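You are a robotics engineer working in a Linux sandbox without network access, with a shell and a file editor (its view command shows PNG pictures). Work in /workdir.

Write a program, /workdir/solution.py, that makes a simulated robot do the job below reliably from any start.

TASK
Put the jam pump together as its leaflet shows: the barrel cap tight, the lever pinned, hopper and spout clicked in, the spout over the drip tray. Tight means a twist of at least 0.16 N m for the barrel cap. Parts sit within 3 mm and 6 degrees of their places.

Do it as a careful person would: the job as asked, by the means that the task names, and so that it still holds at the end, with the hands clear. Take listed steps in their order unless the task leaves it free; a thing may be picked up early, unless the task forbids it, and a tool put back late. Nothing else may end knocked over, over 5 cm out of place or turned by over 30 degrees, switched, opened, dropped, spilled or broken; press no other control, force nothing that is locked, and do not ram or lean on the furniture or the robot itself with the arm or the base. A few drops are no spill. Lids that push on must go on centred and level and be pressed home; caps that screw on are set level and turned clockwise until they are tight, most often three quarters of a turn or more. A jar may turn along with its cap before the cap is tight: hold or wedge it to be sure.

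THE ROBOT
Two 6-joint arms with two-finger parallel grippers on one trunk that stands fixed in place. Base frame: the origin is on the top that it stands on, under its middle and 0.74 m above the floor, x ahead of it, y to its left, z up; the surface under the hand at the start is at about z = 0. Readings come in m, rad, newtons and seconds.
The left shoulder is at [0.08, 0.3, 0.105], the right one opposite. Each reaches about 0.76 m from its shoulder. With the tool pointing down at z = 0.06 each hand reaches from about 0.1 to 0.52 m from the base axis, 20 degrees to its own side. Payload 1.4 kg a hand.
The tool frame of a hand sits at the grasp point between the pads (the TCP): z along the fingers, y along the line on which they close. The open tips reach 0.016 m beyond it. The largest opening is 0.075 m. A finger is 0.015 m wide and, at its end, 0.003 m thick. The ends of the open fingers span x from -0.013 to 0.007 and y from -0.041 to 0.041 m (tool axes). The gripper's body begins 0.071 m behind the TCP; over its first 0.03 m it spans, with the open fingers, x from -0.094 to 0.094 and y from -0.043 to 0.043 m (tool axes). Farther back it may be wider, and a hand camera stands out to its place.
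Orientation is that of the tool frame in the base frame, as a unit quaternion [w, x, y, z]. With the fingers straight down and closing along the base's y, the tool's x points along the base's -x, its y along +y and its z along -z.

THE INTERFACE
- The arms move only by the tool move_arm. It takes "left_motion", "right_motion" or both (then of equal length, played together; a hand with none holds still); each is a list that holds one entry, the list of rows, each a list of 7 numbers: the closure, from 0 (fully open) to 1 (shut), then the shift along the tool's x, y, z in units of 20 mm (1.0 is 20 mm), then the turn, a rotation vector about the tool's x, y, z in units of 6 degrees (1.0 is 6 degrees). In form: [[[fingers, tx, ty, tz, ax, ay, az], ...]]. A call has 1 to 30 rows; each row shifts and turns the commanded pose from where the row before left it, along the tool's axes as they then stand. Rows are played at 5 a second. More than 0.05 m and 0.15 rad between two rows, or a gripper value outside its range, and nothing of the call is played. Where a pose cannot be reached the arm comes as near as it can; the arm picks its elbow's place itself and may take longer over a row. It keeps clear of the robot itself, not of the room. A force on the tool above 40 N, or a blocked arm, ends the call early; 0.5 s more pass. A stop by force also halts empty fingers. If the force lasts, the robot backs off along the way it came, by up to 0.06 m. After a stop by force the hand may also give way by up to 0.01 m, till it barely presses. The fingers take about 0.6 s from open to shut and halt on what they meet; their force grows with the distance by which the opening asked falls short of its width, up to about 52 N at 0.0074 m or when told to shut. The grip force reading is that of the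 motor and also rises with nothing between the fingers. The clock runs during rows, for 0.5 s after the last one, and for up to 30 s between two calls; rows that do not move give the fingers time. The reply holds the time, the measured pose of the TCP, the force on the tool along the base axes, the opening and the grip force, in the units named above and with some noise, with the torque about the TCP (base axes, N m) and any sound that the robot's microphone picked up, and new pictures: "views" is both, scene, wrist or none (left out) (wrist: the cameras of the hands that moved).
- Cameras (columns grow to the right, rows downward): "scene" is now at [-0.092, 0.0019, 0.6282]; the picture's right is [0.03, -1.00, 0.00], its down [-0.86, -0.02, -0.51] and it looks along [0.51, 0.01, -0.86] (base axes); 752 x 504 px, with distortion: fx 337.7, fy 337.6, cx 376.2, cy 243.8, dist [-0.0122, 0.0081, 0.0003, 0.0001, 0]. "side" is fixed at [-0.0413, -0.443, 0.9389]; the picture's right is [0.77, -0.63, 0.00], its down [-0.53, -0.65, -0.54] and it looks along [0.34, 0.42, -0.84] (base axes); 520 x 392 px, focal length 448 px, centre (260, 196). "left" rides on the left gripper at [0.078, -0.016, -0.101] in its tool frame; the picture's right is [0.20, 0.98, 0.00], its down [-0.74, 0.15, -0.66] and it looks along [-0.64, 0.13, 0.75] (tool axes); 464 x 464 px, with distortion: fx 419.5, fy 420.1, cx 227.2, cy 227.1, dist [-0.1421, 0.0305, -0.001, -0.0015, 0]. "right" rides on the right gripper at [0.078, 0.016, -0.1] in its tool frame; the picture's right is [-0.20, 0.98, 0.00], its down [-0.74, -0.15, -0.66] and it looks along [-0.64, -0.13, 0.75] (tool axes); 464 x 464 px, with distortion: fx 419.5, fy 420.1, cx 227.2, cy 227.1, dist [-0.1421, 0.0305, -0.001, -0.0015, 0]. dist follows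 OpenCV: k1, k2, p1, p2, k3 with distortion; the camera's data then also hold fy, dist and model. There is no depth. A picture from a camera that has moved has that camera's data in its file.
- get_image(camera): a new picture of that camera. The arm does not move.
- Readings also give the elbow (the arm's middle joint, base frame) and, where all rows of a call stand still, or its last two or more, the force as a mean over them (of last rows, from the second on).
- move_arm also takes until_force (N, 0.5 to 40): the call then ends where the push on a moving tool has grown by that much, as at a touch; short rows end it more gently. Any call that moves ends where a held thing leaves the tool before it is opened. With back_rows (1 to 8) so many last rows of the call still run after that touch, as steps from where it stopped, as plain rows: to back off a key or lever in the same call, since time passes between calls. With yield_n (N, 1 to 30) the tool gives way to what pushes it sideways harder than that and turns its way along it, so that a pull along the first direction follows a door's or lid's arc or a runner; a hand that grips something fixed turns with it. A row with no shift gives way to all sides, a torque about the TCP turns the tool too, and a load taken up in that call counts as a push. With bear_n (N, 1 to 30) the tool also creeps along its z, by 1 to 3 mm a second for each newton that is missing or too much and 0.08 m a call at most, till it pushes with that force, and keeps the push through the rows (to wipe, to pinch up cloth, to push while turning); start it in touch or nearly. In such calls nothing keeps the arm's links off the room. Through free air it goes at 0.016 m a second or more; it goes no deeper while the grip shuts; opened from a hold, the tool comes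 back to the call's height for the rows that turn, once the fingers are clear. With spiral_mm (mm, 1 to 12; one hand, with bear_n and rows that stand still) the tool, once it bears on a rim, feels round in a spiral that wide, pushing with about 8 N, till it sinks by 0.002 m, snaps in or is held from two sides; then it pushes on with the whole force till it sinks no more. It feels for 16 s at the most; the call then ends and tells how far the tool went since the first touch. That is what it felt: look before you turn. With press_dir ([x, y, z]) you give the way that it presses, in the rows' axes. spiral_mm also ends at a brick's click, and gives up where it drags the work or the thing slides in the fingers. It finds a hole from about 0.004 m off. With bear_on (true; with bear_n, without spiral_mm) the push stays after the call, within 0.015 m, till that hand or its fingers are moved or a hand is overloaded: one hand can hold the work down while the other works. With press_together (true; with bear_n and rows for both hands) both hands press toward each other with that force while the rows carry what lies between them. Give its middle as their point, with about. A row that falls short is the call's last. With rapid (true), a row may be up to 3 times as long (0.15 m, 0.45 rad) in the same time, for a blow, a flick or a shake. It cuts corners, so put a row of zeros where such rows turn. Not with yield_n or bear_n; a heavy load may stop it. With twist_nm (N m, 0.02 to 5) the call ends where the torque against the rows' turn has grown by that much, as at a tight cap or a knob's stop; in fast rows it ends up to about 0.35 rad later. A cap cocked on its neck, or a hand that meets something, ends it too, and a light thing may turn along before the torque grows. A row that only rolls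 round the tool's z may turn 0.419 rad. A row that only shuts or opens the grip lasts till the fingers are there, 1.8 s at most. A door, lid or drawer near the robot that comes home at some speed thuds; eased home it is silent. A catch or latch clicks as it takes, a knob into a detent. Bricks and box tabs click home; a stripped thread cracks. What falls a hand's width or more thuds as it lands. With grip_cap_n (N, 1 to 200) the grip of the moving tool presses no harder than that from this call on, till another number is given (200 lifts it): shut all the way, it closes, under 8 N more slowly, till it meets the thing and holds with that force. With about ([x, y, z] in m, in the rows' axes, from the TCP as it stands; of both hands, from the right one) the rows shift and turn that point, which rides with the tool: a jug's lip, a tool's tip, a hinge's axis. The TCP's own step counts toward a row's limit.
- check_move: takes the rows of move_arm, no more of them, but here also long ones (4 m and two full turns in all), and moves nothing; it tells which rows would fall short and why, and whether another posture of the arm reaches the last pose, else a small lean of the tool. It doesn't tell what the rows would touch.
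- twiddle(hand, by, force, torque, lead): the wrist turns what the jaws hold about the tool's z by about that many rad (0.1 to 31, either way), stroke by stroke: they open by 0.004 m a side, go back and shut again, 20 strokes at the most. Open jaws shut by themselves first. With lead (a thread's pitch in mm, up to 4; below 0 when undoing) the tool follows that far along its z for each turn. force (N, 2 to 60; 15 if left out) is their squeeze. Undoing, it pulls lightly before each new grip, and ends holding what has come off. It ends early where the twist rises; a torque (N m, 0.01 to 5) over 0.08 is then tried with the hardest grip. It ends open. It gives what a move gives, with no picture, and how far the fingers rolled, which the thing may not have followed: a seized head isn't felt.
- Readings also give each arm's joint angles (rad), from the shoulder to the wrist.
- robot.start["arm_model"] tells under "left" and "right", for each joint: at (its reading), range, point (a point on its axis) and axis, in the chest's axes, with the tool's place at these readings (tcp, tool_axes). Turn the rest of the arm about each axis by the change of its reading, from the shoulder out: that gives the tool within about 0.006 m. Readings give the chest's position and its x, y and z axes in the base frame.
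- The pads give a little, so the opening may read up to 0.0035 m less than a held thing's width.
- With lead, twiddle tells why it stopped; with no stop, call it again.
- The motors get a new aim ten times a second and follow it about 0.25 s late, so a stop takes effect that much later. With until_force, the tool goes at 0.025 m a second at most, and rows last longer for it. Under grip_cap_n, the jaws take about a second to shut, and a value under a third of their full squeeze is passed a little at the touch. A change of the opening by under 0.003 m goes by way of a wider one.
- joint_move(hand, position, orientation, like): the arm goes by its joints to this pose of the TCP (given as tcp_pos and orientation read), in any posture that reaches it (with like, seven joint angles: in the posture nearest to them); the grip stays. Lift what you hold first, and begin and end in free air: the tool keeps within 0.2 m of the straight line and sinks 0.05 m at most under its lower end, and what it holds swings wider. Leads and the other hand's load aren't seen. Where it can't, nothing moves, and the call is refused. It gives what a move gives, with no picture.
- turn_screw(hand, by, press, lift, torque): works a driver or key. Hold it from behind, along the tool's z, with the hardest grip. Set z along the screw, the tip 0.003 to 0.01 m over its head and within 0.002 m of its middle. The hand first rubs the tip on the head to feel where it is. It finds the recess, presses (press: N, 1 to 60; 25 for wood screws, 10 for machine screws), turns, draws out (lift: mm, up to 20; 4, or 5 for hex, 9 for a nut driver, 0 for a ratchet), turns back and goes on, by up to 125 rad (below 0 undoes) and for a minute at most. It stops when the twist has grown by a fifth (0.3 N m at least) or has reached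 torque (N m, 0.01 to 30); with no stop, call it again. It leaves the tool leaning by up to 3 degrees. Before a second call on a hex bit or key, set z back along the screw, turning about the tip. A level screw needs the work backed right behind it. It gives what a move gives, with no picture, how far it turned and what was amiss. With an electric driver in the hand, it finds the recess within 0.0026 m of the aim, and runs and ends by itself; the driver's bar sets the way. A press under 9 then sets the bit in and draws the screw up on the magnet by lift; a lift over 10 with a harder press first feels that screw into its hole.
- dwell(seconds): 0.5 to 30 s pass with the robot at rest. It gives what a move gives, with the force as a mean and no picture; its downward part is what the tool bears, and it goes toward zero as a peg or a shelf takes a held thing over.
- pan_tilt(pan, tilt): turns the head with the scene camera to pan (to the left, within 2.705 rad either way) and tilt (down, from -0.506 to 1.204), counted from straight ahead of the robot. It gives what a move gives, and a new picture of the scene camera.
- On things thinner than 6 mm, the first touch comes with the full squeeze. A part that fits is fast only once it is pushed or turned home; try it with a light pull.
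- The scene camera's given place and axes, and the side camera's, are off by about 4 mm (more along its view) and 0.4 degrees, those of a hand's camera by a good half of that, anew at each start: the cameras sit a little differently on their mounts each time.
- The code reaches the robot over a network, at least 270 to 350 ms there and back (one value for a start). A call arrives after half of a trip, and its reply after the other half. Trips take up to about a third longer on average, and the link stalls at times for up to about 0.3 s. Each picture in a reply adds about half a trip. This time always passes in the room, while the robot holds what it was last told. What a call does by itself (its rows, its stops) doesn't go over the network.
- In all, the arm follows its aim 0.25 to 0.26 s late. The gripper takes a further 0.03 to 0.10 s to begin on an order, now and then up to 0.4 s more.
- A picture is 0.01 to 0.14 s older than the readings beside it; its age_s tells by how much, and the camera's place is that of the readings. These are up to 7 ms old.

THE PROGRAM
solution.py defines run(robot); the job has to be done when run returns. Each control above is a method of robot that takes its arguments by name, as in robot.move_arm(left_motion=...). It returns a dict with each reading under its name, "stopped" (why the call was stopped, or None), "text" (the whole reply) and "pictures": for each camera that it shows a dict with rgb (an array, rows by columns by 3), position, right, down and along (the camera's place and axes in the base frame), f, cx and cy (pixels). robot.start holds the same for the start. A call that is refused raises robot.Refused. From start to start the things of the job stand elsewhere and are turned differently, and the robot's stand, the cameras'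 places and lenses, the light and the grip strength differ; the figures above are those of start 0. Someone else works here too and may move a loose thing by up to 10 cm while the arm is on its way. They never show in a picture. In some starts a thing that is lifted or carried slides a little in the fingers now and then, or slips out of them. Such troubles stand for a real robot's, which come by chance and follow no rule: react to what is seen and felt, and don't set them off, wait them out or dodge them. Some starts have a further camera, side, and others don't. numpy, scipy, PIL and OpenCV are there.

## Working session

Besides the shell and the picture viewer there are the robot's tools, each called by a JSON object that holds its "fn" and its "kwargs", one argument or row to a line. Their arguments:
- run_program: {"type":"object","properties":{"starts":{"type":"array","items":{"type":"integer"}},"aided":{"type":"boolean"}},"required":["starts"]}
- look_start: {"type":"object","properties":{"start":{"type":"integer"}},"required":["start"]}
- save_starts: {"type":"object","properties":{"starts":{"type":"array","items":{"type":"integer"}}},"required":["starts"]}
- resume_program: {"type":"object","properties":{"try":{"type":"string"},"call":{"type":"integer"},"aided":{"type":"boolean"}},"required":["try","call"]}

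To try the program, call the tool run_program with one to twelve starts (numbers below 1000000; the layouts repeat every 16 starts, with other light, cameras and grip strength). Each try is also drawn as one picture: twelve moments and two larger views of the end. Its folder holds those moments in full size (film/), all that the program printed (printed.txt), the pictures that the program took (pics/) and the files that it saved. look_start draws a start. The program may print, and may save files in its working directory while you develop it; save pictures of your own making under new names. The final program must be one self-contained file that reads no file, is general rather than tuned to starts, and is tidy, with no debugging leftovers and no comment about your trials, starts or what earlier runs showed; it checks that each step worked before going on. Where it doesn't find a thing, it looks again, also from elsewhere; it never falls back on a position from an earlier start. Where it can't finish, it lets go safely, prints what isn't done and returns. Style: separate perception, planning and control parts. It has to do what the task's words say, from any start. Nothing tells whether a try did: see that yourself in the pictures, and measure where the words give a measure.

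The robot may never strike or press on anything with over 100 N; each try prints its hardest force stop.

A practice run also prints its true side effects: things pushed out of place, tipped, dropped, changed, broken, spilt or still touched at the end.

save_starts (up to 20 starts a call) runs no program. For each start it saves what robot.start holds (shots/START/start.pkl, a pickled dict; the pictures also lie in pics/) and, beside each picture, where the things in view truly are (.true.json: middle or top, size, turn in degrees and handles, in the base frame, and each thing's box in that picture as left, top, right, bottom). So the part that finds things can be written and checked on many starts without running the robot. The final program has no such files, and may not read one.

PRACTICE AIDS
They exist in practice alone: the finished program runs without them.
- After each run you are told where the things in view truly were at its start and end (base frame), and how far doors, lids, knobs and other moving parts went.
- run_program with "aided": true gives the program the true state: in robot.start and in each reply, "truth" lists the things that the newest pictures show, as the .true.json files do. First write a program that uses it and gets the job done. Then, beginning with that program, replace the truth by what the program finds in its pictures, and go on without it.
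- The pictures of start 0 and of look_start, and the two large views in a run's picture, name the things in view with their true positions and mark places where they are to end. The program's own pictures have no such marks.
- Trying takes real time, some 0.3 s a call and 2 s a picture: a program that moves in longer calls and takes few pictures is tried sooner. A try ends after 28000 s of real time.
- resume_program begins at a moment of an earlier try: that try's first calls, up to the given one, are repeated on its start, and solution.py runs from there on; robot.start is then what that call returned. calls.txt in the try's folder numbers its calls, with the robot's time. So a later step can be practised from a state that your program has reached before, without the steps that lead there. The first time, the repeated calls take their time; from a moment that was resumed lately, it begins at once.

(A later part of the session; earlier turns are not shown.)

```bash
cd /workdir; cat src/50_arms.py
```

```text
# ======================================================================================
# Control, part 1: moving the soft arms
# ======================================================================================

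ROW_SHIFT, ROW_TURN, MOST_ROWS = 0.02, 6 * DEG, 30
PLAY = np.array([0.17, 0.25, 0.35, 0.2, 0.2, 0.18]) * DEG


class Trouble(Exception):
    """A move did not go as planned; the step is begun again from a fresh look."""


def joints_of(reply, hand):
    """The joint readings, made finer by the reading of the tool's pose."""
    q = np.delete(reply[hand + "_joint angles"], 2) - np.array([0, 0, 0, 0, math.pi / 2, 0])
    frames = link_frames(hand, q)
    axes = Rotation.from_quat(np.roll(reply[hand + "_orientation"], -1)).as_matrix()
    miss = np.r_[reply[hand + "_tcp_pos"] - frames[6, :3, 3], rotvec(axes @ frames[6, :3, :3].T)]
    jacobian = arm_jacobian(hand, frames, frames[6, :3, 3])
    weighted = jacobian.T * np.repeat([15.0, 1.4], 3) ** 2
    return q + np.linalg.solve(weighted @ jacobian + np.eye(6), weighted @ miss)


def eased(count):
    """Shares of a way that start and end gently."""
    share = np.arange(1, count + 1) / count
    return share - 0.7 * np.sin(2 * math.pi * share) / (2 * math.pi)


class Lag:
    """Learns by how much each joint stays behind its aim: a sag, and a play that depends on the direction."""

    def __init__(self):
        self.mean = np.c_[np.zeros(6), PLAY]
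        self.covariance = np.array([np.diag([0.1 * DEG, 0.3 * play]) ** 2 for play in PLAY])

    def lead(self, direction):
        return self.mean[:, 0] + self.mean[:, 1] * direction

    def unload(self):
        self.mean[:, 0], self.covariance[:, 0, 1], self.covariance[:, 1, 0] = 0, 0, 0
        self.covariance[:, 0, 0] = (0.08 * DEG) ** 2

    def unsettle(self, amount):
        self.covariance[:, 0, 0] += amount ** 2

    def learn(self, direction, behind):
        for joint in np.flatnonzero(direction):
            row = np.array([1.0, direction[joint]])
            cross = self.covariance[joint] @ row
            gain = cross / (row @ cross + (0.06 * DEG) ** 2)
            self.mean[joint] += gain * np.clip(behind[joint] - row @ self.mean[joint], -DEG, DEG)
            self.covariance[joint] -= np.outer(gain, cross)
        self.mean[:, 1] = np.clip(self.mean[:, 1], 0.2 * PLAY, 2.5 * PLAY)
        self.covariance += np.diag([0.03 * DEG, 0.01 * DEG]) ** 2


class Arm:
    """One arm: keeps track of the commanded pose and turns joint aims into rows."""

    def __init__(self, link, hand):
        self.link, self.belief, self.hand = link, link.belief, hand
        self.aim, self.closure, self.lag = self.q.copy(), 0.0, Lag()
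        self.least_width = None     # while it holds something: the opening under which that is gone
        self.way_out = None         # while it is in a tight place: the shift that frees it

    @property
    def q(self):
        return self.belief.joints[self.hand]

    @property
    def model(self):
        return self.belief.arm(self.hand)

    @property
    def tool(self):
        return self.belief.where(self.hand)

    @property
    def width(self):
        return self.belief.openings[self.hand]

    @property
    def grips(self):
        return self.least_width is not None and self.width > self.least_width

    @property
    def twist(self):
        """The torque with which the hand turns something clockwise, seen from above."""
        return self.link.reply[self.hand + "_ft_torque"][2]

    def _steps(self, aims):
        poses = forward(self.hand, np.array([self.aim, *aims]))
        return np.array([log6(inv(a) @ b) for a, b in zip(poses, poses[1:])])

    def play(self, aims, **options):
        """Plays one row for each aim; returns why it stopped early, or None."""
        for first in range(0, len(aims), MOST_ROWS):
            part = aims[first:first + MOST_ROWS]
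            steps = self._steps(part) / np.repeat([ROW_SHIFT, ROW_TURN], 3)
            rows = [[self.closure, *map(float, step)] for step in steps]
            reply = self.link.call("move_arm", **{self.hand + "_motion": [rows]}, **options)
            stop = reply["stopped"] or ("out of reach" in reply["text"] and "out of reach")
            self.aim = (self.q if stop else part[-1]).copy()
            if self.least_width is not None and (not self.grips or "left the tool" in reply["text"]):
                self.least_width = None
                raise Trouble(f"the {self.belief.held(self.hand)} slipped out of the {self.hand} hand")
            if stop:
                return stop
        return None

    def move(self, aims):
        """Plays the aims, with further rows where they lie too far apart."""
        steps, fine = self._steps(aims), []
        for a, b, step in zip([self.aim, *aims], aims, steps):
            count = 1 + int(max(np.linalg.norm(step[:3]) / 0.045, np.linalg.norm(step[3:]) / 0.135))
            fine += list(np.linspace(a, b, count + 1)[1:])
        stop = self.play(fine)
        if stop:
            raise Trouble(f"the {self.hand} arm was stopped: {stop}")

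    def follow(self, waypoints):
        for goal in waypoints:
            steps = self._steps(np.linspace(self.aim, goal, 11)[1:])
            size = np.maximum(np.linalg.norm(steps[:, :3], axis=1) / 0.026, np.linalg.norm(steps[:, 3:], axis=1) / 0.08)
            start, end = self.aim, goal + self.lag.lead(0)
            self.move([start + share * (end - start) for share in eased(int(size.sum()) + 2)])
        self.lag.unsettle(0.08 * DEG)

    def _leads(self, goals):
        """Aims that take the joints through these readings in spite of their play, and each joint's last direction."""
        reached, lead, direction, aims = self.q, self.aim - self.q, np.zeros(6), []
        lead = np.clip(lead, self.lag.lead(-1), self.lag.lead(1))
        for goal in goals:
            moves = np.abs(goal - reached) > 0.045 * DEG
            direction = np.where(moves, np.sign(goal - reached), direction)
            reached, lead = np.where(moves, goal, reached), np.where(moves, self.lag.lead(direction), lead)
            aims.append(reached + lead)
        return aims, direction

    def _joints(self, tools, load=0.0):
        q = self.model.joints(np.array(tools), load)
        if joint_margin(q).min() < 0.01:
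            raise Trouble(f"the {self.hand} arm does not reach")
        return q

    def glide(self, tool, step=0.008):
        """Moves the tool along a straight line to a true pose, in free air."""
        distance, angle = gap(self.tool, tool)
        shares = eased(1 + int(max(distance / step, angle / 0.04)))
        aims, direction = self._leads(self._joints([blend(self.tool, tool, share) for share in shares]))
        before = self.q
        self.move(aims + aims[-1:])
        self.lag.learn(direction * (np.abs(self.q - before) < 6 * DEG), self.aim - self.q)

    def withdraw(self):
        """Leaves a tight place by the way out, tipping the tool outward where the arm would not reach otherwise."""
        if self.way_out is None:
            return
        tool, way, self.way_out = self.tool, self.way_out, None
        across = unit(np.cross(tool[:3, 3] - arm_root(self.hand), EZ))
        for share, angle in itertools.product((1, 0.7, 0.4), np.r_[0:50:5, -5:-25:-5] * DEG):
            end = pose(tool[:3, 3] + share * way, rot(across * angle) @ tool[:3, :3])
            q = self.model.joints(np.array([blend(tool, end, part) for part in np.linspace(0.1, 1, 10)]))
            if joint_margin(q).min() > 0.02:
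                self.glide(end, 0.012)
                return

    def miss(self, tool, point, way):
        """How far a point of the tool frame is from where the pose puts it; along way that counts for little."""
        off = apply(self.tool, point) - apply(tool, point)
        return np.linalg.norm(off - 0.7 * (off @ way) * way)

    def settle(self, tool, point=np.zeros(3), way=np.zeros(3), tolerance=0.5 * MM):
        for tries in range(5):
            if self.miss(tool, point, way) < tolerance * (1 + 0.2 * tries) and gap(self.tool, tool)[1] < 0.01:
                return
            self.glide(tool)

    def _load(self, q, point, force, torque=np.zeros(3)):
        """The joint torques that make the tool push at a point of its frame, and twist."""
        frames = self.model.frames(q)
        return arm_jacobian(self.hand, frames, apply(frames[6], point)).T @ np.r_[force, torque]

    def sweep(self, tools, point, force, **options):
        """Takes the tool through true poses, one a row, pushing all the while; returns why it stopped, or None."""
        goals = self._joints(tools)
        loads = np.array([self._load(q, point, force) for q in goals])
        aims, _ = self._leads(self._joints(tools, -loads))
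        return self.play(list(aims + loads / STIFFNESS), **options)

    def bear(self, tool, point, force, torque=np.zeros(3)):
        """Aims at a pose while pushing with a force at a point of the tool frame; returns the pose that it gets to."""
        load = self._load(self.q, point, force, torque)
        goal = self._joints([tool], -load)[0]
        direction = np.sign(goal - self.q) * (np.abs(goal - self.q) > 0.045 * DEG)
        aim = goal + self.lag.lead(direction) + load / STIFFNESS
        count = 1 + int(np.abs(aim - self.aim).max() / 0.03)
        self.move(list(np.linspace(self.aim, aim, count + 1)[1:]))
        return self.model.tool(self.q, -load)

    def relax(self):
        """Takes the strain out of the arm where it stands."""
        for _ in range(3):
            rest = self.q + self.lag.lead(0)
            if (np.abs(self.aim - rest) < 1.3 * PLAY).all():
                return
            self.move(list(np.linspace(self.aim, rest, 2 + int(np.abs(self.aim - rest).max() / 0.03))[1:]))

    def open(self, width):
        self.closure, self.least_width = float(np.clip(1 - width / FULL_OPENING, 0, 1)), None
        self.play([self.aim] * 2)
        self.lag.unload()

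    def shut(self, force, width):
        """Closes the fingers; returns whether they hold something of about that width."""
        self.closure = 1.0
        self.play([self.aim] * 4, grip_cap_n=float(force))
        self.lag.unsettle(0.3 * DEG)
        if max(width - 0.0045, 0.0008) < self.width < width + 0.003:
            self.least_width = 0.45 * self.width
        return self.grips

    def look(self):
        """A picture from the hand's camera, taken at rest, with the fingers masked."""
        self.play([self.aim], views="wrist")
        picture = Picture(self.link.reply["pictures"][self.hand], self.hand + " camera")
        picture.blocked = gripper_mask(picture, self.belief.local(picture.camera), self.width)
        return picture


class Link:
    """Passes calls on to the robot, hands the readings to the belief and listens for catches."""

    def __init__(self, robot, belief):
        self.robot, self.belief, self.catch = robot, belief, None
        self._take(robot.start)
        self.arms = {hand: Arm(self, hand) for hand in HANDS}

    def _take(self, reply):
        self.reply = reply
        for sound in re.findall(r"snap|click|pop", " ".join(re.findall(r"heard:.*", reply["text"]))):
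            self.catch = "open" if sound == "pop" else "shut"
        for hand in HANDS:
            self.belief.read(hand, joints_of(reply, hand))
            self.belief.openings[hand] = reply[hand + "_width"]

    def call(self, control, **arguments):
        try:
            self._take(getattr(self.robot, control)(**arguments))
        except self.robot.Refused as refusal:
            raise Trouble(f"the robot refused a call: {refusal}") from refusal
        return self.reply
```

```bash
cd /workdir; cat src/60_job.py | head -330
```

```text
# ======================================================================================
# Control, part 2: taking, carrying and fitting parts
# ======================================================================================

FEELING_FORCE = 2.5
SEARCH = [(0.0, 0.0)] * 2 + [(radius * math.sin(2 * math.pi * k / count), radius * math.cos(2 * math.pi * k / count))
                             for radius, order in ((0.002, (0, 3, 1, 4, 2, 5)), (0.0038, range(8)))
                             for count in [len(order)] for k in order]
THREAD_PITCH, CAP_RELEASE = 0.002, 0.064
SEATED_TWIST, TIGHT_TWIST, TIGHTENING_TWIST, TIGHTENING_GRIP = 0.16, 0.28, 0.5, 45.0


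def slide_spread(sits, slide, angle):
    """Covariance of a held part that may have slid and pivoted between the pads, from mm and degrees."""
    in_tool = adjoint(inv(sits))
    return in_tool @ spread(np.array([slide, 0.1 * slide + 0.1, slide]), np.array([0.4, 1, 0.3]) * angle) @ in_tool.T


class Gone(Trouble):
    """A part is not where it was believed to be."""

    def __init__(self, name):
        super().__init__(f"the {name} is not where it was")
        self.name = name


class Hands:
    """The moves that the job is made of, each guided and checked by the hand's camera."""

    def __init__(self, link, planner, tracker):
        self.link, self.arms, self.belief, self.planner, self.tracker = link, link.arms, link.belief, planner, tracker

    def route(self, hand, goal):
        arm, name = self.arms[hand], self.belief.held(hand)
        load = apply(self.belief.local(name), SHAPES[name].cloud) if name else None
        return PathFinder(self.planner.room(hand), arm.q, goal, arm.width, load).find()

    def travel(self, hand, goal):
        waypoints = self.route(hand, goal)
        if waypoints is None:
            raise Trouble(f"the {hand} arm finds no free way")
        self.arms[hand].follow(waypoints)

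    def park(self, hand):
        if np.abs(self.arms[hand].q - PARKED).max() > 0.05:
            self.travel(hand, PARKED)

    def reach(self, hand, tool, alone=True):
        if alone:
            self.park(OTHER[hand])
        goal = self.arms[hand].model.joints(tool)
        if joint_margin(goal[None])[0] < 0.02:
            raise Trouble(f"the {hand} arm does not reach")
        self.travel(hand, goal)

    def _close_in(self, move, up):
        """Brings the open fingers round the part, down the direction up, looking at it again on the way."""
        arm, name, belief = self.arms[move.hand], move.step.name, self.belief
        if belief.parents[name] is None:
            belief.loosen(name, lying_spread(name, belief.where(name), 3, 3))
        height = STANDOFF
        for _ in range(6):
            picture, before = arm.look(), move.tool(belief.where(name))
            if not self.tracker.follow(picture, name) and self.tracker.misses(picture, name):
                raise Gone(name)
            self.tracker.follow_all(picture, (name,))
            if gap(before, move.tool(belief.where(name)))[0] < (0.006 if height == STANDOFF else 0.003):
                height = 0.02 if height == STANDOFF else 0.0
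            arm.way_out = (STANDOFF - height) * up
            arm.settle(shifted(move.tool(belief.where(name)), height * up), tolerance=0.8 * MM + 0.06 * height)
            if not height:
                return
        raise Gone(name)

    def take(self, move):
        """Grasps a part on the table, on the pump or in the other hand, and finds how it sits in the fingers."""
        arm, step, belief = self.arms[move.hand], move.step, self.belief
        giver, up = OTHER[move.hand], EZ
        if move.meeting is not None:
            self.reach(giver, move.meeting @ inv(belief.local(step.name)))
            self.look_at_load(giver)
            up = belief.where(step.name)[:3, 2]
        arm.open(move.opening)
        self.reach(move.hand, shifted(move.tool(belief.where(step.name)), STANDOFF * up), alone=move.meeting is None)
        self._close_in(move, up)
        offset = log6(inv(arm.tool) @ belief.where(step.name) @ move.turn @ move.grasp)
        if not arm.shut(step.squeeze, step.width):
            arm.open(move.opening)
            raise Gone(step.name)
        sits = exp6(offset * (1, 0, 1, 0, 1, 0)) @ inv(move.grasp)
        belief.put(step.name, move.hand, sits, slide_spread(sits, 1.0, 2.0) + spread(0.3, 1.0))
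        if move.meeting is not None:
            arm.way_out, self.arms[giver].way_out = None, -STANDOFF * self.arms[giver].tool[:3, 2]
            self.arms[giver].open(self.arms[giver].width + 0.014)
            self.arms[giver].withdraw()
        if not self.finishes_in_place(step):
            arm.withdraw()
        self.look_at_load(move.hand)

    def finishes_in_place(self, step):
        """A part that is in its opening stays there, unless its catch has to be set anew."""
        return step.has_entered(self.belief) and not step.clicks

    def look_at_load(self, hand):
        """Takes a picture and finds the held part in it, allowing for a slide in the fingers."""
        name, picture = self.belief.held(hand), self.arms[hand].look()
        self.belief.loosen(name, slide_spread(self.belief.local(name), 0.2, 0.4))
        self.tracker.follow_held(picture, name, slide_spread(self.belief.local(name), 3, 8))
        return picture

    def push(self, hand, goal, point, way, inside, most):
        """Feeds a point of the tool toward where goal puts it, till it clicks or is stuck; gently till it is inside."""
        arm, force, self.link.catch = self.arms[hand], 0.0, None
        short = (apply(goal, point) - apply(arm.tool, point)) @ way
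        for _ in range(60):
            stride = 0.008 if 0.012 < short < inside else 0.003
            reached = arm.bear(shifted(goal, (stride - short) * way), point, force * way)
            before, short = short, (apply(goal, point) - apply(reached, point)) @ way
            limit = most if short < inside else FEELING_FORCE
            if self.link.catch == "shut":
                return
            if short < -0.008 or (before - short < 0.25 * stride and force >= limit):
                break
            if before - short < 0.25 * stride:
                force = min(limit, max(force + FEELING_FORCE, 1.4 * force))
        arm.relax()

    def let_go(self, hand, parent, away):
        """Opens the fingers and draws the hand back; the part now hangs on parent."""
        arm, name = self.arms[hand], self.belief.held(hand)
        stays = inv(self.belief.where(parent)) @ self.belief.where(name)
        arm.way_out = away
        arm.open(max(STEP[name].loose, arm.width + 0.003))
        self.belief.put(name, parent, stays, spread(1.5, 2))
        arm.relax()
        arm.withdraw()

    def leave_on_pump(self, hand, step):
        self.let_go(hand, "base", -(step.hollow + step.entry + 0.02) * self.belief.where("base")[:3, :3] @ step.way)

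    def lay_down(self, hand, rest):
        """Sets the held part on the table."""
        arm, name, belief = self.arms[hand], self.belief.held(hand), self.belief
        rest = rest @ self.planner.rater(hand, STEP[name]).picks(rest, STEP[name].loose, grasp=inv(belief.local(name)))[1][0]
        self.reach(hand, shifted(rest @ inv(belief.local(name)), STANDOFF * EZ))
        self.look_at_load(hand)
        goal, arm.way_out = rest @ inv(belief.local(name)), STANDOFF * EZ
        arm.settle(shifted(goal, 0.006 * EZ), tolerance=1.5 * MM)
        self.push(hand, goal, np.zeros(3), -EZ, 0.0, FEELING_FORCE)
        self.let_go(hand, None, STANDOFF * EZ)
        frame = flat_pose(*belief.where(name)[:2, 3], yaw_of(belief.where(name)))
        belief.put(name, None, frame, lying_spread(name, frame, 3, 4))
        self.tracker.follow(arm.look(), name)

    def lower(self, hand):
        """Sets the held part down on whatever lies under it."""
        arm = self.arms[hand]
        with contextlib.suppress(Trouble):
            self.push(hand, shifted(arm.tool, -arm.tool[2, 3] * EZ), np.zeros(3), -EZ, 1.0, FEELING_FORCE)
        self.let_go(hand, None, STANDOFF * EZ)

    def insert(self, hand, step):
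        """Brings the held part to its place on the pump and feeds it in, feeling round for the opening if need be.

        Returns how far it stays short of its goal.
        """
        arm, belief, base = self.arms[hand], self.belief, self.belief.where("base")
        in_place, across = self.finishes_in_place(step), np.array([EX, np.cross(step.way, EX)])
        if in_place:
            place = min(step.goal @ step.goal_turns, key=lambda frame: gap(base @ frame, belief.where(step.name))[1])
        else:
            place = step.goal @ self.planner.rater(hand, step).places(base, inv(belief.local(step.name)))[1][0]

        def aim(offset=(0, 0)):
            frame, sits = belief.where("base"), belief.local(step.name)
            return frame @ shifted(place, offset @ across) @ inv(sits), apply(sits, step.tip), frame[:3, :3] @ step.way

        def line_up(offset, clear, looks):
            for _ in range(looks):
                picture = self.look_at_load(hand)
                self.tracker.follow(picture, "base")
                self.tracker.follow_all(picture, ("base", step.name))
                goal, point, way = aim(offset)
                miss = arm.miss(shifted(goal, -clear * way), point, way)
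                arm.settle(shifted(goal, -clear * way), point, way)
                if miss < 0.8 * MM:
                    return

        goal, _, way = aim()
        if not in_place:
            self.reach(hand, shifted(goal, -(step.entry + 0.03) * way))
        clear, arm.way_out = step.entry, -(step.entry + 0.01) * way
        for tries, offset in enumerate(SEARCH):
            if tries or not in_place:
                line_up(offset, clear, 3 if tries < 2 else 1)
            goal, point, way = aim(offset)
            if not step.push:
                arm.glide(goal)
                return 0.0
            self.push(hand, goal, point, way, step.inside, step.push)
            if step.clicks and self.link.catch == "shut":
                return 0.0
            self.look_at_load(hand)
            goal, point, way = aim()
            short = (apply(goal, point) - apply(arm.tool, point)) @ way
            if short < step.inside:
                return short
            clear = min(step.entry, short + 0.005)
            arm.glide(shifted(arm.tool, (short - clear) * way))
        raise Trouble(f"the {step.name} does not go in")

    def seat_lever(self, hand, step):
        """Lowers the lever into the fork a little short of its place, and slides it back against the stop."""
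        arm, back = self.arms[hand], self.belief.where("base")[:3, 0]
        short = self.insert(hand, dataclasses.replace(step, goal=shifted(step.goal, -LEVER_SHORT * EX)))
        self.push(hand, shifted(arm.tool, LEVER_SHORT * back), self.belief.local(step.name)[:3, 3], back, 0.0, FEELING_FORCE)
        return short

    def screw_on(self, hand, step):
        """Turns the cap clockwise, stroke by stroke, till it is tight."""
        arm, belief, rater = self.arms[hand], self.belief, self.planner.rater(hand, step)
        sits, base = belief.local(step.name), belief.where("base")
        point, height = sits[:3, 3], (inv(base) @ arm.tool @ sits)[2, 3]

        def arc(stride):
            """Tool poses round the cap's axis, from where the hand is to as far as it gets."""
            cap = base @ flat_pose(*step.goal[:2, 3], yaw_of(inv(base) @ arm.tool @ sits), max(height, step.home[2, 3]))
            tools = np.array([cap @ turn(EZ, k * stride) @ inv(sits) for k in range(int(2.6 / abs(stride)))])
            return tools[:1 + np.argmin(np.r_[rater.rate(tools[1:, None], CAP_RELEASE) > 0.2, False])]

        def regrip(force, most):
            arm.relax()
            arm.open(CAP_RELEASE)
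            arm.sweep(arc(7 * DEG)[:most], point, np.zeros(3))
            arm.settle(arc(DEG)[0], tolerance=MM)
            if not arm.shut(force, step.width):
                raise Trouble("the fingers lost the cap")

        def bears_twist():
            """Twists with a hard grip; the cap is tight if the twist builds up instead of turning it on."""
            regrip(TIGHTENING_GRIP, 7)
            borne = 0
            for _ in range(16):
                arm.bear(arc(DEG)[0], point, -2 * EZ, -TIGHTENING_TWIST * EZ)
                borne += arm.twist > TIGHT_TWIST
                if borne == 3:
                    return True
            return False

        arm.lag.unload()
        for _ in range(20):
            tools = arc(-4 * DEG)
            for first in range(0, len(tools), 12):
                stop = arm.sweep(tools[first:first + 12], point, -3 * EZ, twist_nm=0.35)
                height -= THREAD_PITCH * len(tools[first:first + 12]) * 4 / 360
                if stop or arm.twist > SEATED_TWIST:
                    if bears_twist():
                        return arm.relax()
                    break
            regrip(step.squeeze, None)
        raise Trouble("the cap does not get tight")

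    def fit(self, hand, step):
        """Puts the held part on the pump and makes it fast; returns whether it felt and sounded so."""
        short = self.seat_lever(hand, step) if step.name == "lever" else self.insert(hand, step)
        home = self.link.catch == "shut" if step.clicks else short < 0.004
        if not home and not step.has_entered(self.belief):
            raise Trouble(f"the {step.name} sticks on its way in")
        if home and step.name == "cap":
            self.screw_on(hand, step)
        self.leave_on_pump(hand, step)
        return home and self.link.catch != "open"

    def put_aside(self, hand, rest):
        name = self.belief.held(hand)
        if name == "spout":
            self.insert(hand, dataclasses.replace(STEP[name], goal=inv(self.belief.where("base")) @ rest, push=FEELING_FORCE))
            self.leave_on_pump(hand, STEP[name])
        else:
            self.lay_down(hand, rest)


# ======================================================================================
# Control, part 3: moving the cameras to find things and to check them
# ======================================================================================

HEAD_VIEWS = ((0.0, 0.95), (0.6, 1.1), (-0.6, 1.1))  # pan from the pump's bearing, and tilt
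FIRST_RISE = np.array([-0.03, 0.0, 0.15])


class Scout:
    """Aims the head and the hands' cameras."""

    def __init__(self, hands, finder):
        self.hands, self.finder, self.link, self.belief = hands, finder, hands.link, hands.belief
        self.arms, self.planner, self.tracker, self.lenses = hands.arms, hands.planner, hands.tracker, {}

    def _park(self):
        with self._wary():
            for hand in HANDS:
                self.hands.park(hand)

    def _head_picture(self, pan, tilt):
        picture = Picture(self.link.call("pan_tilt", pan=pan, tilt=tilt)["pictures"]["scene"], "scene camera")
        self.belief.nominal["head"] = picture.frame
        picture.blocked = arms_mask(picture, self.belief)
        return picture

    def _head_pictures(self):
        """Pictures across the table, the first of them round the pump."""
        x, y = self.belief.where("base")[:2, 3]
        return (self._head_picture(math.atan2(y, x + 0.09) + pan, tilt) for pan, tilt in HEAD_VIEWS)

    def _look(self, hand, views):
        """A picture from the first of the views to which there is a way, or None."""
        self.hands.park(OTHER[hand])
        waypoints = next(filter(None, (self.hands.route(hand, q) for q in views[:3])), None)
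        if waypoints is None:
            return None
        self.arms[hand].follow(waypoints)
        picture = self.arms[hand].look()
        picture.blocked |= arms_mask(picture, self.belief)
        self.tracker.follow(picture, "base", least_points=80)
        self.tracker.follow_all(picture, ("base",))
        return picture

    def _camera(self, hand, q):
        return self.belief.arm(hand).tool(q) @ self.belief.local(hand + " camera")

    @contextlib.contextmanager
```

```bash
cd /workdir; cat src/60_job.py | tail -n +331; cat src/42_steps.py
```

```text
    def _wary(self):
        """Keeps the hands above any part that is not found yet."""
        self.planner.floor = max((np.ptp(SHAPES[name].bounds, axis=0)[2] for name in self.finder.missing), default=0.0)
        try:
            yield
        finally:
            self.planner.floor = 0.0

    def wake(self):
        """Finds how the hands' cameras sit, and takes the hands up and out of the head's view."""
        for hand, arm in self.arms.items():
            if arm.width < FULL_OPENING - MM:
                arm.open(FULL_OPENING)
            self.lenses[hand] = arm.look()
            self.tracker.follow_fingers(copy.copy(self.lenses[hand]), hand)
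            arm.way_out = FIRST_RISE
            arm.withdraw()

    def survey(self):
        """Finds the pump and the parts, gauges both arms on the pump, and notes what else is in the way."""
        self._park()
        if "base" not in self.belief.parents and not any(
                self.finder.find_base(self._head_picture(pan, tilt)) for tilt in (0.95, 0.7, 1.15) for pan in (0, 0.5, -0.5)):
            raise Trouble("the pump's base is nowhere to be seen")
        overviews = []
        for picture in self._head_pictures():
            for name in ("base", "leaflet"):
                self.tracker.follow(picture, name, least_points=60)
            self.finder.scan(picture)
            overviews.append(picture)
        for hand in HANDS:
            self._gauge(hand)
        self._look_closer(14)
        for picture in overviews:
            self.belief.nominal["head"] = picture.frame
            self.planner.clutter += self.finder.search(picture).clutter()
        return True

    def _gauge(self, hand, count=6):
        """Looks at the pump's base from the postures that tell most about the arm's errors."""
        middle, scale = apply(self.belief.where("base"), (0.02, 0, 0.06)), np.linalg.inv(spread(0.6, 0.2))
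        with self._wary():
            views = self.planner.views(hand, middle, 0.2, 0.33)
            views = (views if len(views) > 20 else self.planner.views(hand, middle, 0.3, 0.55))[:80]
            for _ in range(min(count, len(views))):
                gains = [np.linalg.slogdet(np.eye(6) + scale @ self.belief.expect(hand + " camera", "base", {hand: q})[1])[1]
                         - 0.3 * np.abs(q - self.arms[hand].q).max() for q in views]
                views = views[np.argsort(gains)[::-1]]
                self._look(hand, views)
                views = views[1:]

    def _look_closer(self, most):
        """Takes a hand's camera to wherever a missing part is likeliest, till all are found."""
        for _ in range(most):
            if not self.finder.missing:
                return
            with self._wary():
                focus, (points, chances), options = self.finder.focus(), self.finder.targets(), []
                near = np.linalg.norm(points - focus, axis=1) < 0.2
                for hand, farthest in itertools.product(HANDS, (0.3, CLOSE)):
                    for q in self.planner.views(hand, focus, farthest - 0.12, farthest, 0.6)[:20]:
                        worth = self.finder.clarity(self.lenses[hand], self._camera(hand, q), points[near]) @ chances[near]
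                        options.append((worth, hand, q))
                options.sort(key=lambda option: -option[0])
                picture = options and self._look(options[0][1], [q for _, hand, q in options if hand == options[0][1]])
            if picture:
                self.finder.scan(picture)
            self.finder.give_up_on(focus)

    def glance(self):
        """Checks that the loose parts still lie where they did."""
        self.finder.check(next(self._head_pictures()))

    def search(self):
        """Looks for the missing parts, first with the head and then from close by."""
        self._park()
        for picture in self._head_pictures():
            self.finder.check(picture)
            self.finder.scan(picture)
        self._look_closer(10)
        self.finder.has_new_loss = False

    def _views_of(self, step, hand):
        """Pictures of a part's place on the pump: from where the given hand is, and then from several sides."""
        if hand:
            picture = self.arms[hand].look()
            self.tracker.follow(picture, "base")
            yield picture
        points, taken = apply(self.belief.where("base") @ step.home, SHAPES[step.name].cloud), []
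        target = points.mean(0)
        options = [(each, q, self._camera(each, q)) for each in HANDS
                   for q in self.planner.views(each, target, 0.16, 0.32, 1.05 if step.name == "ball" else 0.45)[:25]]

        def worth(option):
            eye = option[2][:3, 3]
            shown = self.finder.clarity(self.lenses[option[0]], option[2], points, step.name, -MM).mean()
            return shown + 0.5 * unit(eye - target)[2] + 0.2 * (option[0] == hand) + sum(cdist([eye], taken)[0] if taken else ())

        for _ in range(min(3, len(options))):
            options.sort(key=worth, reverse=True)
            picture = self._look(options[0][0], [q for each, q, _ in options if each == options[0][0]])
            taken.append(options.pop(0)[2][:3, 3])
            if picture:
                yield picture

    def inspect(self, step, hand=None, slack=1.0):
        """Whether a part sits at its place on the pump; None if it does not show there."""
        belief, seen = self.belief, False
        if step.name == "ball":
            belief.put(step.name, "base", step.home, spread(0.5, 0.01))
            return any(map(self.finder.shows_ball, self._views_of(step, hand))) or None
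        for picture in self._views_of(step, hand):
            belief.loosen(step.name, spread(1.0, 1.5))
            if self.tracker.follow(picture, step.name, least_points=15):
                short, beside, angle = step.misfit(belief.local(step.name))
                seen = True
                if math.hypot(short + step.sinks, beside) < 0.003 * slack and angle < 5 * DEG * slack:
                    return True
        return False if seen else None


# ======================================================================================
# The job
# ======================================================================================

MOST_TROUBLES, MOST_MOVES = 8, 18


class Job:
    """Works through the leaflet, and starts a step afresh whenever something goes wrong."""

    def __init__(self, robot):
        self.belief = Belief()
        self.link, self.planner, tracker = Link(robot, self.belief), Planner(self.belief), Tracker(self.belief)
        self.hands, self.finder = Hands(self.link, self.planner, tracker), Finder(self.belief, tracker)
        self.scout, self.to_do = Scout(self.hands, self.finder), list(STEPS)
        self.fittings = 0           # how often the present part has seemed to go home
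        self.pinching = None        # the hand that has picked up a toppled part
        self.grasp_failed = False   # whether there was trouble since the last grasp

    def run(self):
        try:
            self.scout.wake()
            self._persist(self.scout.survey)
            while self.to_do:
                self.fittings = 0
                self._persist(functools.partial(self._advance, self.to_do[0]))
                self.to_do.pop(0)
            print("The jam pump is put together.")
        except Trouble as trouble:
            print(f"Stopped, because {trouble}. Not done: {', '.join(step.name for step in self.to_do)}.")
        self._finish()

    def _persist(self, action):
        """Repeats an action till it reports success."""
        troubles = 0
        for _ in range(MOST_MOVES):
            try:
                self._recover()
                if action():
                    return
            except Trouble as trouble:
                troubles, self.grasp_failed = troubles + 1, True
                if troubles > MOST_TROUBLES:
                    raise
                print(f"Trying again: {trouble}.")
                if isinstance(trouble, Gone) and self.belief.parents.get(trouble.name) not in HANDS:
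                    self.finder.lose(trouble.name)
        raise Trouble("it takes too many moves")

    def _recover(self):
        """Frees the hands from wherever a trouble has left them; an empty hand goes first."""
        for hand in sorted(HANDS, key=lambda each: self.belief.held(each) is not None):
            arm, name = self.link.arms[hand], self.belief.held(hand)
            if name and STEP[name].has_entered(self.belief):
                self.hands.leave_on_pump(hand, STEP[name])
            elif name and not arm.grips:
                arm.least_width = None
                self.finder.lose(name)
            elif arm.grips and not name:
                arm.open(arm.width + 0.014)
            if arm.way_out is not None:
                arm.relax()
                arm.withdraw()

    def _next_move(self, step):
        """A held part goes on to the pump, unless that has failed with this grasp; a pinched one changes hands."""
        name = next(filter(None, map(self.belief.held, HANDS)), None)
        if name is None:
            return self.planner.next_move(step)
        onward = functools.partial(self.planner.next_move, step)
        aside = functools.partial(self.planner.put_aside, STEP[name], self.belief.where(step.name)[:3, 3])
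        across = functools.partial(self.planner.hand_over, STEP[name])
        if self.belief.parents[name] == self.pinching:
            plans = [across]
        else:
            plans = [aside, across] if name != step.name else [aside, onward, across] if self.grasp_failed else [onward, across]
        return next((move for move in (plan() for plan in plans) if move.rating > 0), Move(STEP[name]))

    def _advance(self, step):
        """Makes one move toward a step; returns whether the step is then done."""
        self.scout.glance()
        if self.finder.has_new_loss or step.name in self.finder.missing:
            self.scout.search()
        if step.name in self.finder.missing and self._turns_up_in_place(step):
            return True
        move = self._next_move(step)
        if move.rating <= 0:
            raise Trouble(f"there is no way to move the {move.step.name}")
        if self.belief.parents[move.step.name] != move.hand:
            if move.meeting is None:
                self.pinching = None if move.carries else move.hand
            self.hands.take(move)
            self.grasp_failed = False
        if move.rest is not None:
            self.hands.put_aside(move.hand, move.rest)
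        return move.carries and move.rest is None and self._fit(move.hand, step)

    def _turns_up_in_place(self, step):
        """Looks on the pump for a part that is not on the table; returns whether there is no more to do for it."""
        self.belief.put(step.name, "base", step.home, spread(3, 4))
        sits = self.scout.inspect(step)
        if sits is None and not self.fittings:
            raise Gone(step.name)
        if sits is None:
            print(f"The {step.name} went home by feel and lies nowhere else, but the cameras do not show it.")
        return sits is None or (sits and (self.fittings > 0 or not step.push))

    def _fit(self, hand, step):
        fast = self.hands.fit(hand, step)
        self.fittings += fast
        sits = self.scout.inspect(step, hand, 1.4 ** max(self.fittings - 1, 0))
        if sits is None:
            raise Gone(step.name)
        if not (sits and fast):
            raise Trouble(f"the {step.name} is not home")
        return True

    def _finish(self):
        """Puts down what is still held and takes the hands away."""
        for hand, last_try in itertools.product(HANDS, (False, True)):
            with contextlib.suppress(Trouble):
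                self._recover()
                name = self.belief.held(hand)
                move = name and self.planner.put_aside(STEP[name])
                if move and move.rating > 0 and not last_try:
                    self.hands.put_aside(hand, move.rest)
                elif move:
                    self.hands.lower(hand)
                self.hands.park(hand)


def run(robot):
    Job(robot).run()
# ======================================================================================
# Planning, part 2: the leaflet's steps, and the grasps that serve for them
# ======================================================================================

DOWN = np.diag([-1.0, 1.0, -1.0])
PITCHES = np.arange(-20, 46, 5) * DEG
STANDOFF = 0.045


def turns_about(axis, point=(0, 0, 0), count=24):
    middle = pose(np.array(point) * MM)
    return np.array([middle @ turn(axis, 2 * math.pi * k / count) @ inv(middle) for k in range(count)])


ROUND, HALF_TURN, FIXED = turns_about(EZ), turns_about(EZ, count=2), turns_about(EZ, count=1)
ANY_WAY = np.array([spin @ pose(8 * MM * EZ) @ turn(EY, 20 * DEG - pitch) @ pose(-8 * MM * EZ)
                    for spin in ROUND for pitch in PITCHES])


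def grasps(point, floor, azimuths=(0,), pitches=PITCHES, worth=(1.0, 1.0)):
    """Tool poses in a part's frame, with their worth for carrying and for fitting it.

    The fingers point at point and end at the height floor.
    """
    out = []
    for azimuth, pitch in itertools.product(azimuths, pitches):
        axes = rot(EZ * azimuth * DEG) @ rot(-EY * pitch) @ DOWN
        height = floor + 16 * math.cos(pitch) + 7 * abs(math.sin(pitch))
        out.append((pose((point + axes[:, 2] * (height - point[2]) / axes[2, 2]) * MM, axes), worth))
    return out


def seat(place, height):
    return pose(np.array([*place, height]) * MM)


@dataclasses.dataclass
class Step:
    """How one part is held and where it goes; lengths in m, forces in N."""
    name: str
    goal: np.ndarray           # its pose in the base's frame
    entry: float               # how far before the goal it is still free of the pump
    inside: float              # how far before the goal it has surely found its opening
    grasps: list
    width: float               # its width between the pads
    turns: np.ndarray          # the turns that leave it as it lies
    goal_turns: np.ndarray     # the turns that it may have at the goal
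    squeeze: float = 20.0
    push: float = 4.0
    spare: float = 0.024       # how much wider than the part the fingers come down
    way: tuple = (0, 0, -1)    # the direction in which it goes in
    tip: tuple = (0, 0, 0)     # the point of it that meets the pump
    hollow: float = 0.0        # how far the fingers follow it into an opening
    sinks: float = 0.0         # how far beyond the goal it ends, by its weight or on its thread
    clicks: bool = False

    @property
    def loose(self):
        return self.width + (0.004 if self.hollow else 0.009)

    @property
    def wide(self):
        return min(self.width + self.spare, FULL_OPENING)

    @property
    def home(self):
        return shifted(self.goal, self.sinks * np.array(self.way))

    def misfit(self, placed):
        """How far a pose in the base's frame is short of the goal, beside the way to it, and turned from it."""
        way, off = np.array(self.way), apply(placed, self.tip) - apply(self.goal, self.tip)
        if len(self.goal_turns) > 2:
            angle = math.acos(np.clip(way @ placed[:3, :3] @ way, -1, 1))
        else:
            angle = min(gap(self.goal @ spin, placed)[1] for spin in self.goal_turns)
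        return -off @ way, np.linalg.norm(off - (off @ way) * way), angle

    def has_entered(self, belief):
        """Whether the part is so far in that it may be let go."""
        short, beside, angle = self.misfit(inv(belief.where("base")) @ belief.where(self.name))
        return -self.sinks - 0.01 < short < min(self.inside, 0.012) and beside < 0.005 and angle < 20 * DEG


LEVER_GRASPS = [grasp for x, worth in ((-55, 1.0), (-85, 0.7), (-30, 0.7), (-118, 0.45))
                for grasp in grasps((x, 0, 10), 3, (0, 180), worth=(worth, worth))]
PIN_GRASPS = grasps((0, -13, 9.5), 2.5, (90,)) + grasps((0, -13, 9.5), 2.5, (-90,), worth=(1.0, 0.7))
LEVER_SHORT = 0.004            # the lever comes down this far before the fork's rear stop
STEPS = [
    Step("tray", seat(TRAY_BAY, 11), 0.012, 0.0035, grasps((0, 47.6, 11), 5, (0, 180)) + grasps((25.6, 0, 11), 5, (90, -90)),
         0.0012, HALF_TURN, HALF_TURN, spare=0.016),
    Step("ball", seat(NECK, 84), 0.016, 0.0, grasps((0, 0, 8), 2.2, pitches=[20 * DEG]), 0.016, ANY_WAY, ANY_WAY,
         squeeze=10, push=0, hollow=0.009, sinks=0.024),
    Step("cage", seat(NECK, 78), 0.019, 0.009, grasps((0, 0, 24), 16), 0.0118, ROUND, ROUND, hollow=0.005),
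    Step("piston", seat(BARREL, 60), 0.057, 0.046, grasps((0, 0, 70), 59), 0.0099, ROUND, ROUND, squeeze=30, push=8),
    Step("cap", seat(BARREL, 105), 0.028, 0.0035, grasps((0, 0, 10), 3, pitches=PITCHES[7:13]), 0.0494, ROUND, ROUND,
         squeeze=16, sinks=0.006),
    Step("lever", seat(HINGE, 140), 0.030, 0.015, LEVER_GRASPS, 0.0117, FIXED, FIXED, squeeze=45, tip=(-0.01, 0, 0)),
    Step("pin", seat((HINGE[0], -65.8), HINGE_HEIGHT - 9.5), 0.038, 0.029, PIN_GRASPS, 0.0205,
         FIXED, turns_about(EY, (0, 0, 9.5), 36), squeeze=35, push=16, way=(0, 1, 0), tip=(0, 0.03, 0.0095)),
    Step("spout", seat(SOCKET, 62), 0.0175, 0.0063, grasps((0, 0, 30), 19, (0, 15, -15, 180, 165, -165)), 0.0218,
         FIXED, FIXED, squeeze=50, push=15, clicks=True),
    Step("hopper", seat(NECK, 78), 0.020, 0.009, grasps((0, 45, 96), 86, (0, 180)), 0.0042, ROUND, ROUND,
         squeeze=52, push=15, spare=0.014, clicks=True),
    Step("lid", seat(NECK, 175), 0.0115, 0.003, grasps((0, 0, 28), 17), 0.0214, ROUND, ROUND, squeeze=30, push=10),
]
STEP = {step.name: step for step in STEPS}
SPOUT_RESTS = [STEP["spout"].goal @ turn(EZ, angle * DEG) for angle in (-30, 30, -50, 50, -70, 70, -90, -105, 140, 160, 180)]

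# Where a toppled part can be pinched and still leave room for its usual grasp: the point, the part's axis there,
# whether the pads close along that axis rather than across it, and the width.
PINCHES = {"cage": [((0, 0, 2), EZ, False, 0.0348)],
           "piston": [((0, 0, 8), EZ, False, 0.0258), ((0, 0, 30), EZ, False, 0.0099)],
           "cap": [((0, 0, 8), EZ, False, 0.0494)],
           "lever": [((x, 0, 9), EZ, True, 0.0177) for x in (-15, -125)],
           "pin": [((0, 24, 9.5), EY, False, 0.0078)],
           "spout": [((-40, 0, 32), EX, False, 0.0069)],
           "hopper": [((0, 0, 9), EZ, False, 0.0536)]}


def pinch_steps(step, lying):
    """For each place at which the toppled part can be pinched from above, the step with such grasps."""
    for point, axis, along, width in PINCHES.get(step.name, ()):
        point, axis = apply(lying, np.array(point) * MM) / MM, lying[:3, :3] @ axis
        heading = math.atan2(axis[1], axis[0]) / DEG
        azimuths = heading + np.arange(0, 360, 30 if abs(axis[2]) > 0.9 else 180) + 90 * along
        pinch = dataclasses.replace(step, width=width, spare=0.02, squeeze=35, hollow=0.0, turns=FIXED)
        fingers = arm_spheres("left", np.tile(np.eye(4), (7, 1, 1)), pinch.wide)[:FINGERS_END]
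        tools = [inv(lying) @ tool for tool, _ in grasps(point, max(2.0, point[2] - 11), azimuths, PITCHES[::2])]
        pinch.grasps = [(tool, (1, 1)) for tool in tools
                        if (SHAPES[step.name].distance(apply(tool, fingers)) - SPHERE_RADII[:FINGERS_END]).min() > 0.004]
        if pinch.grasps and not (along and abs(axis[2]) > 0.4):
            yield pinch
```

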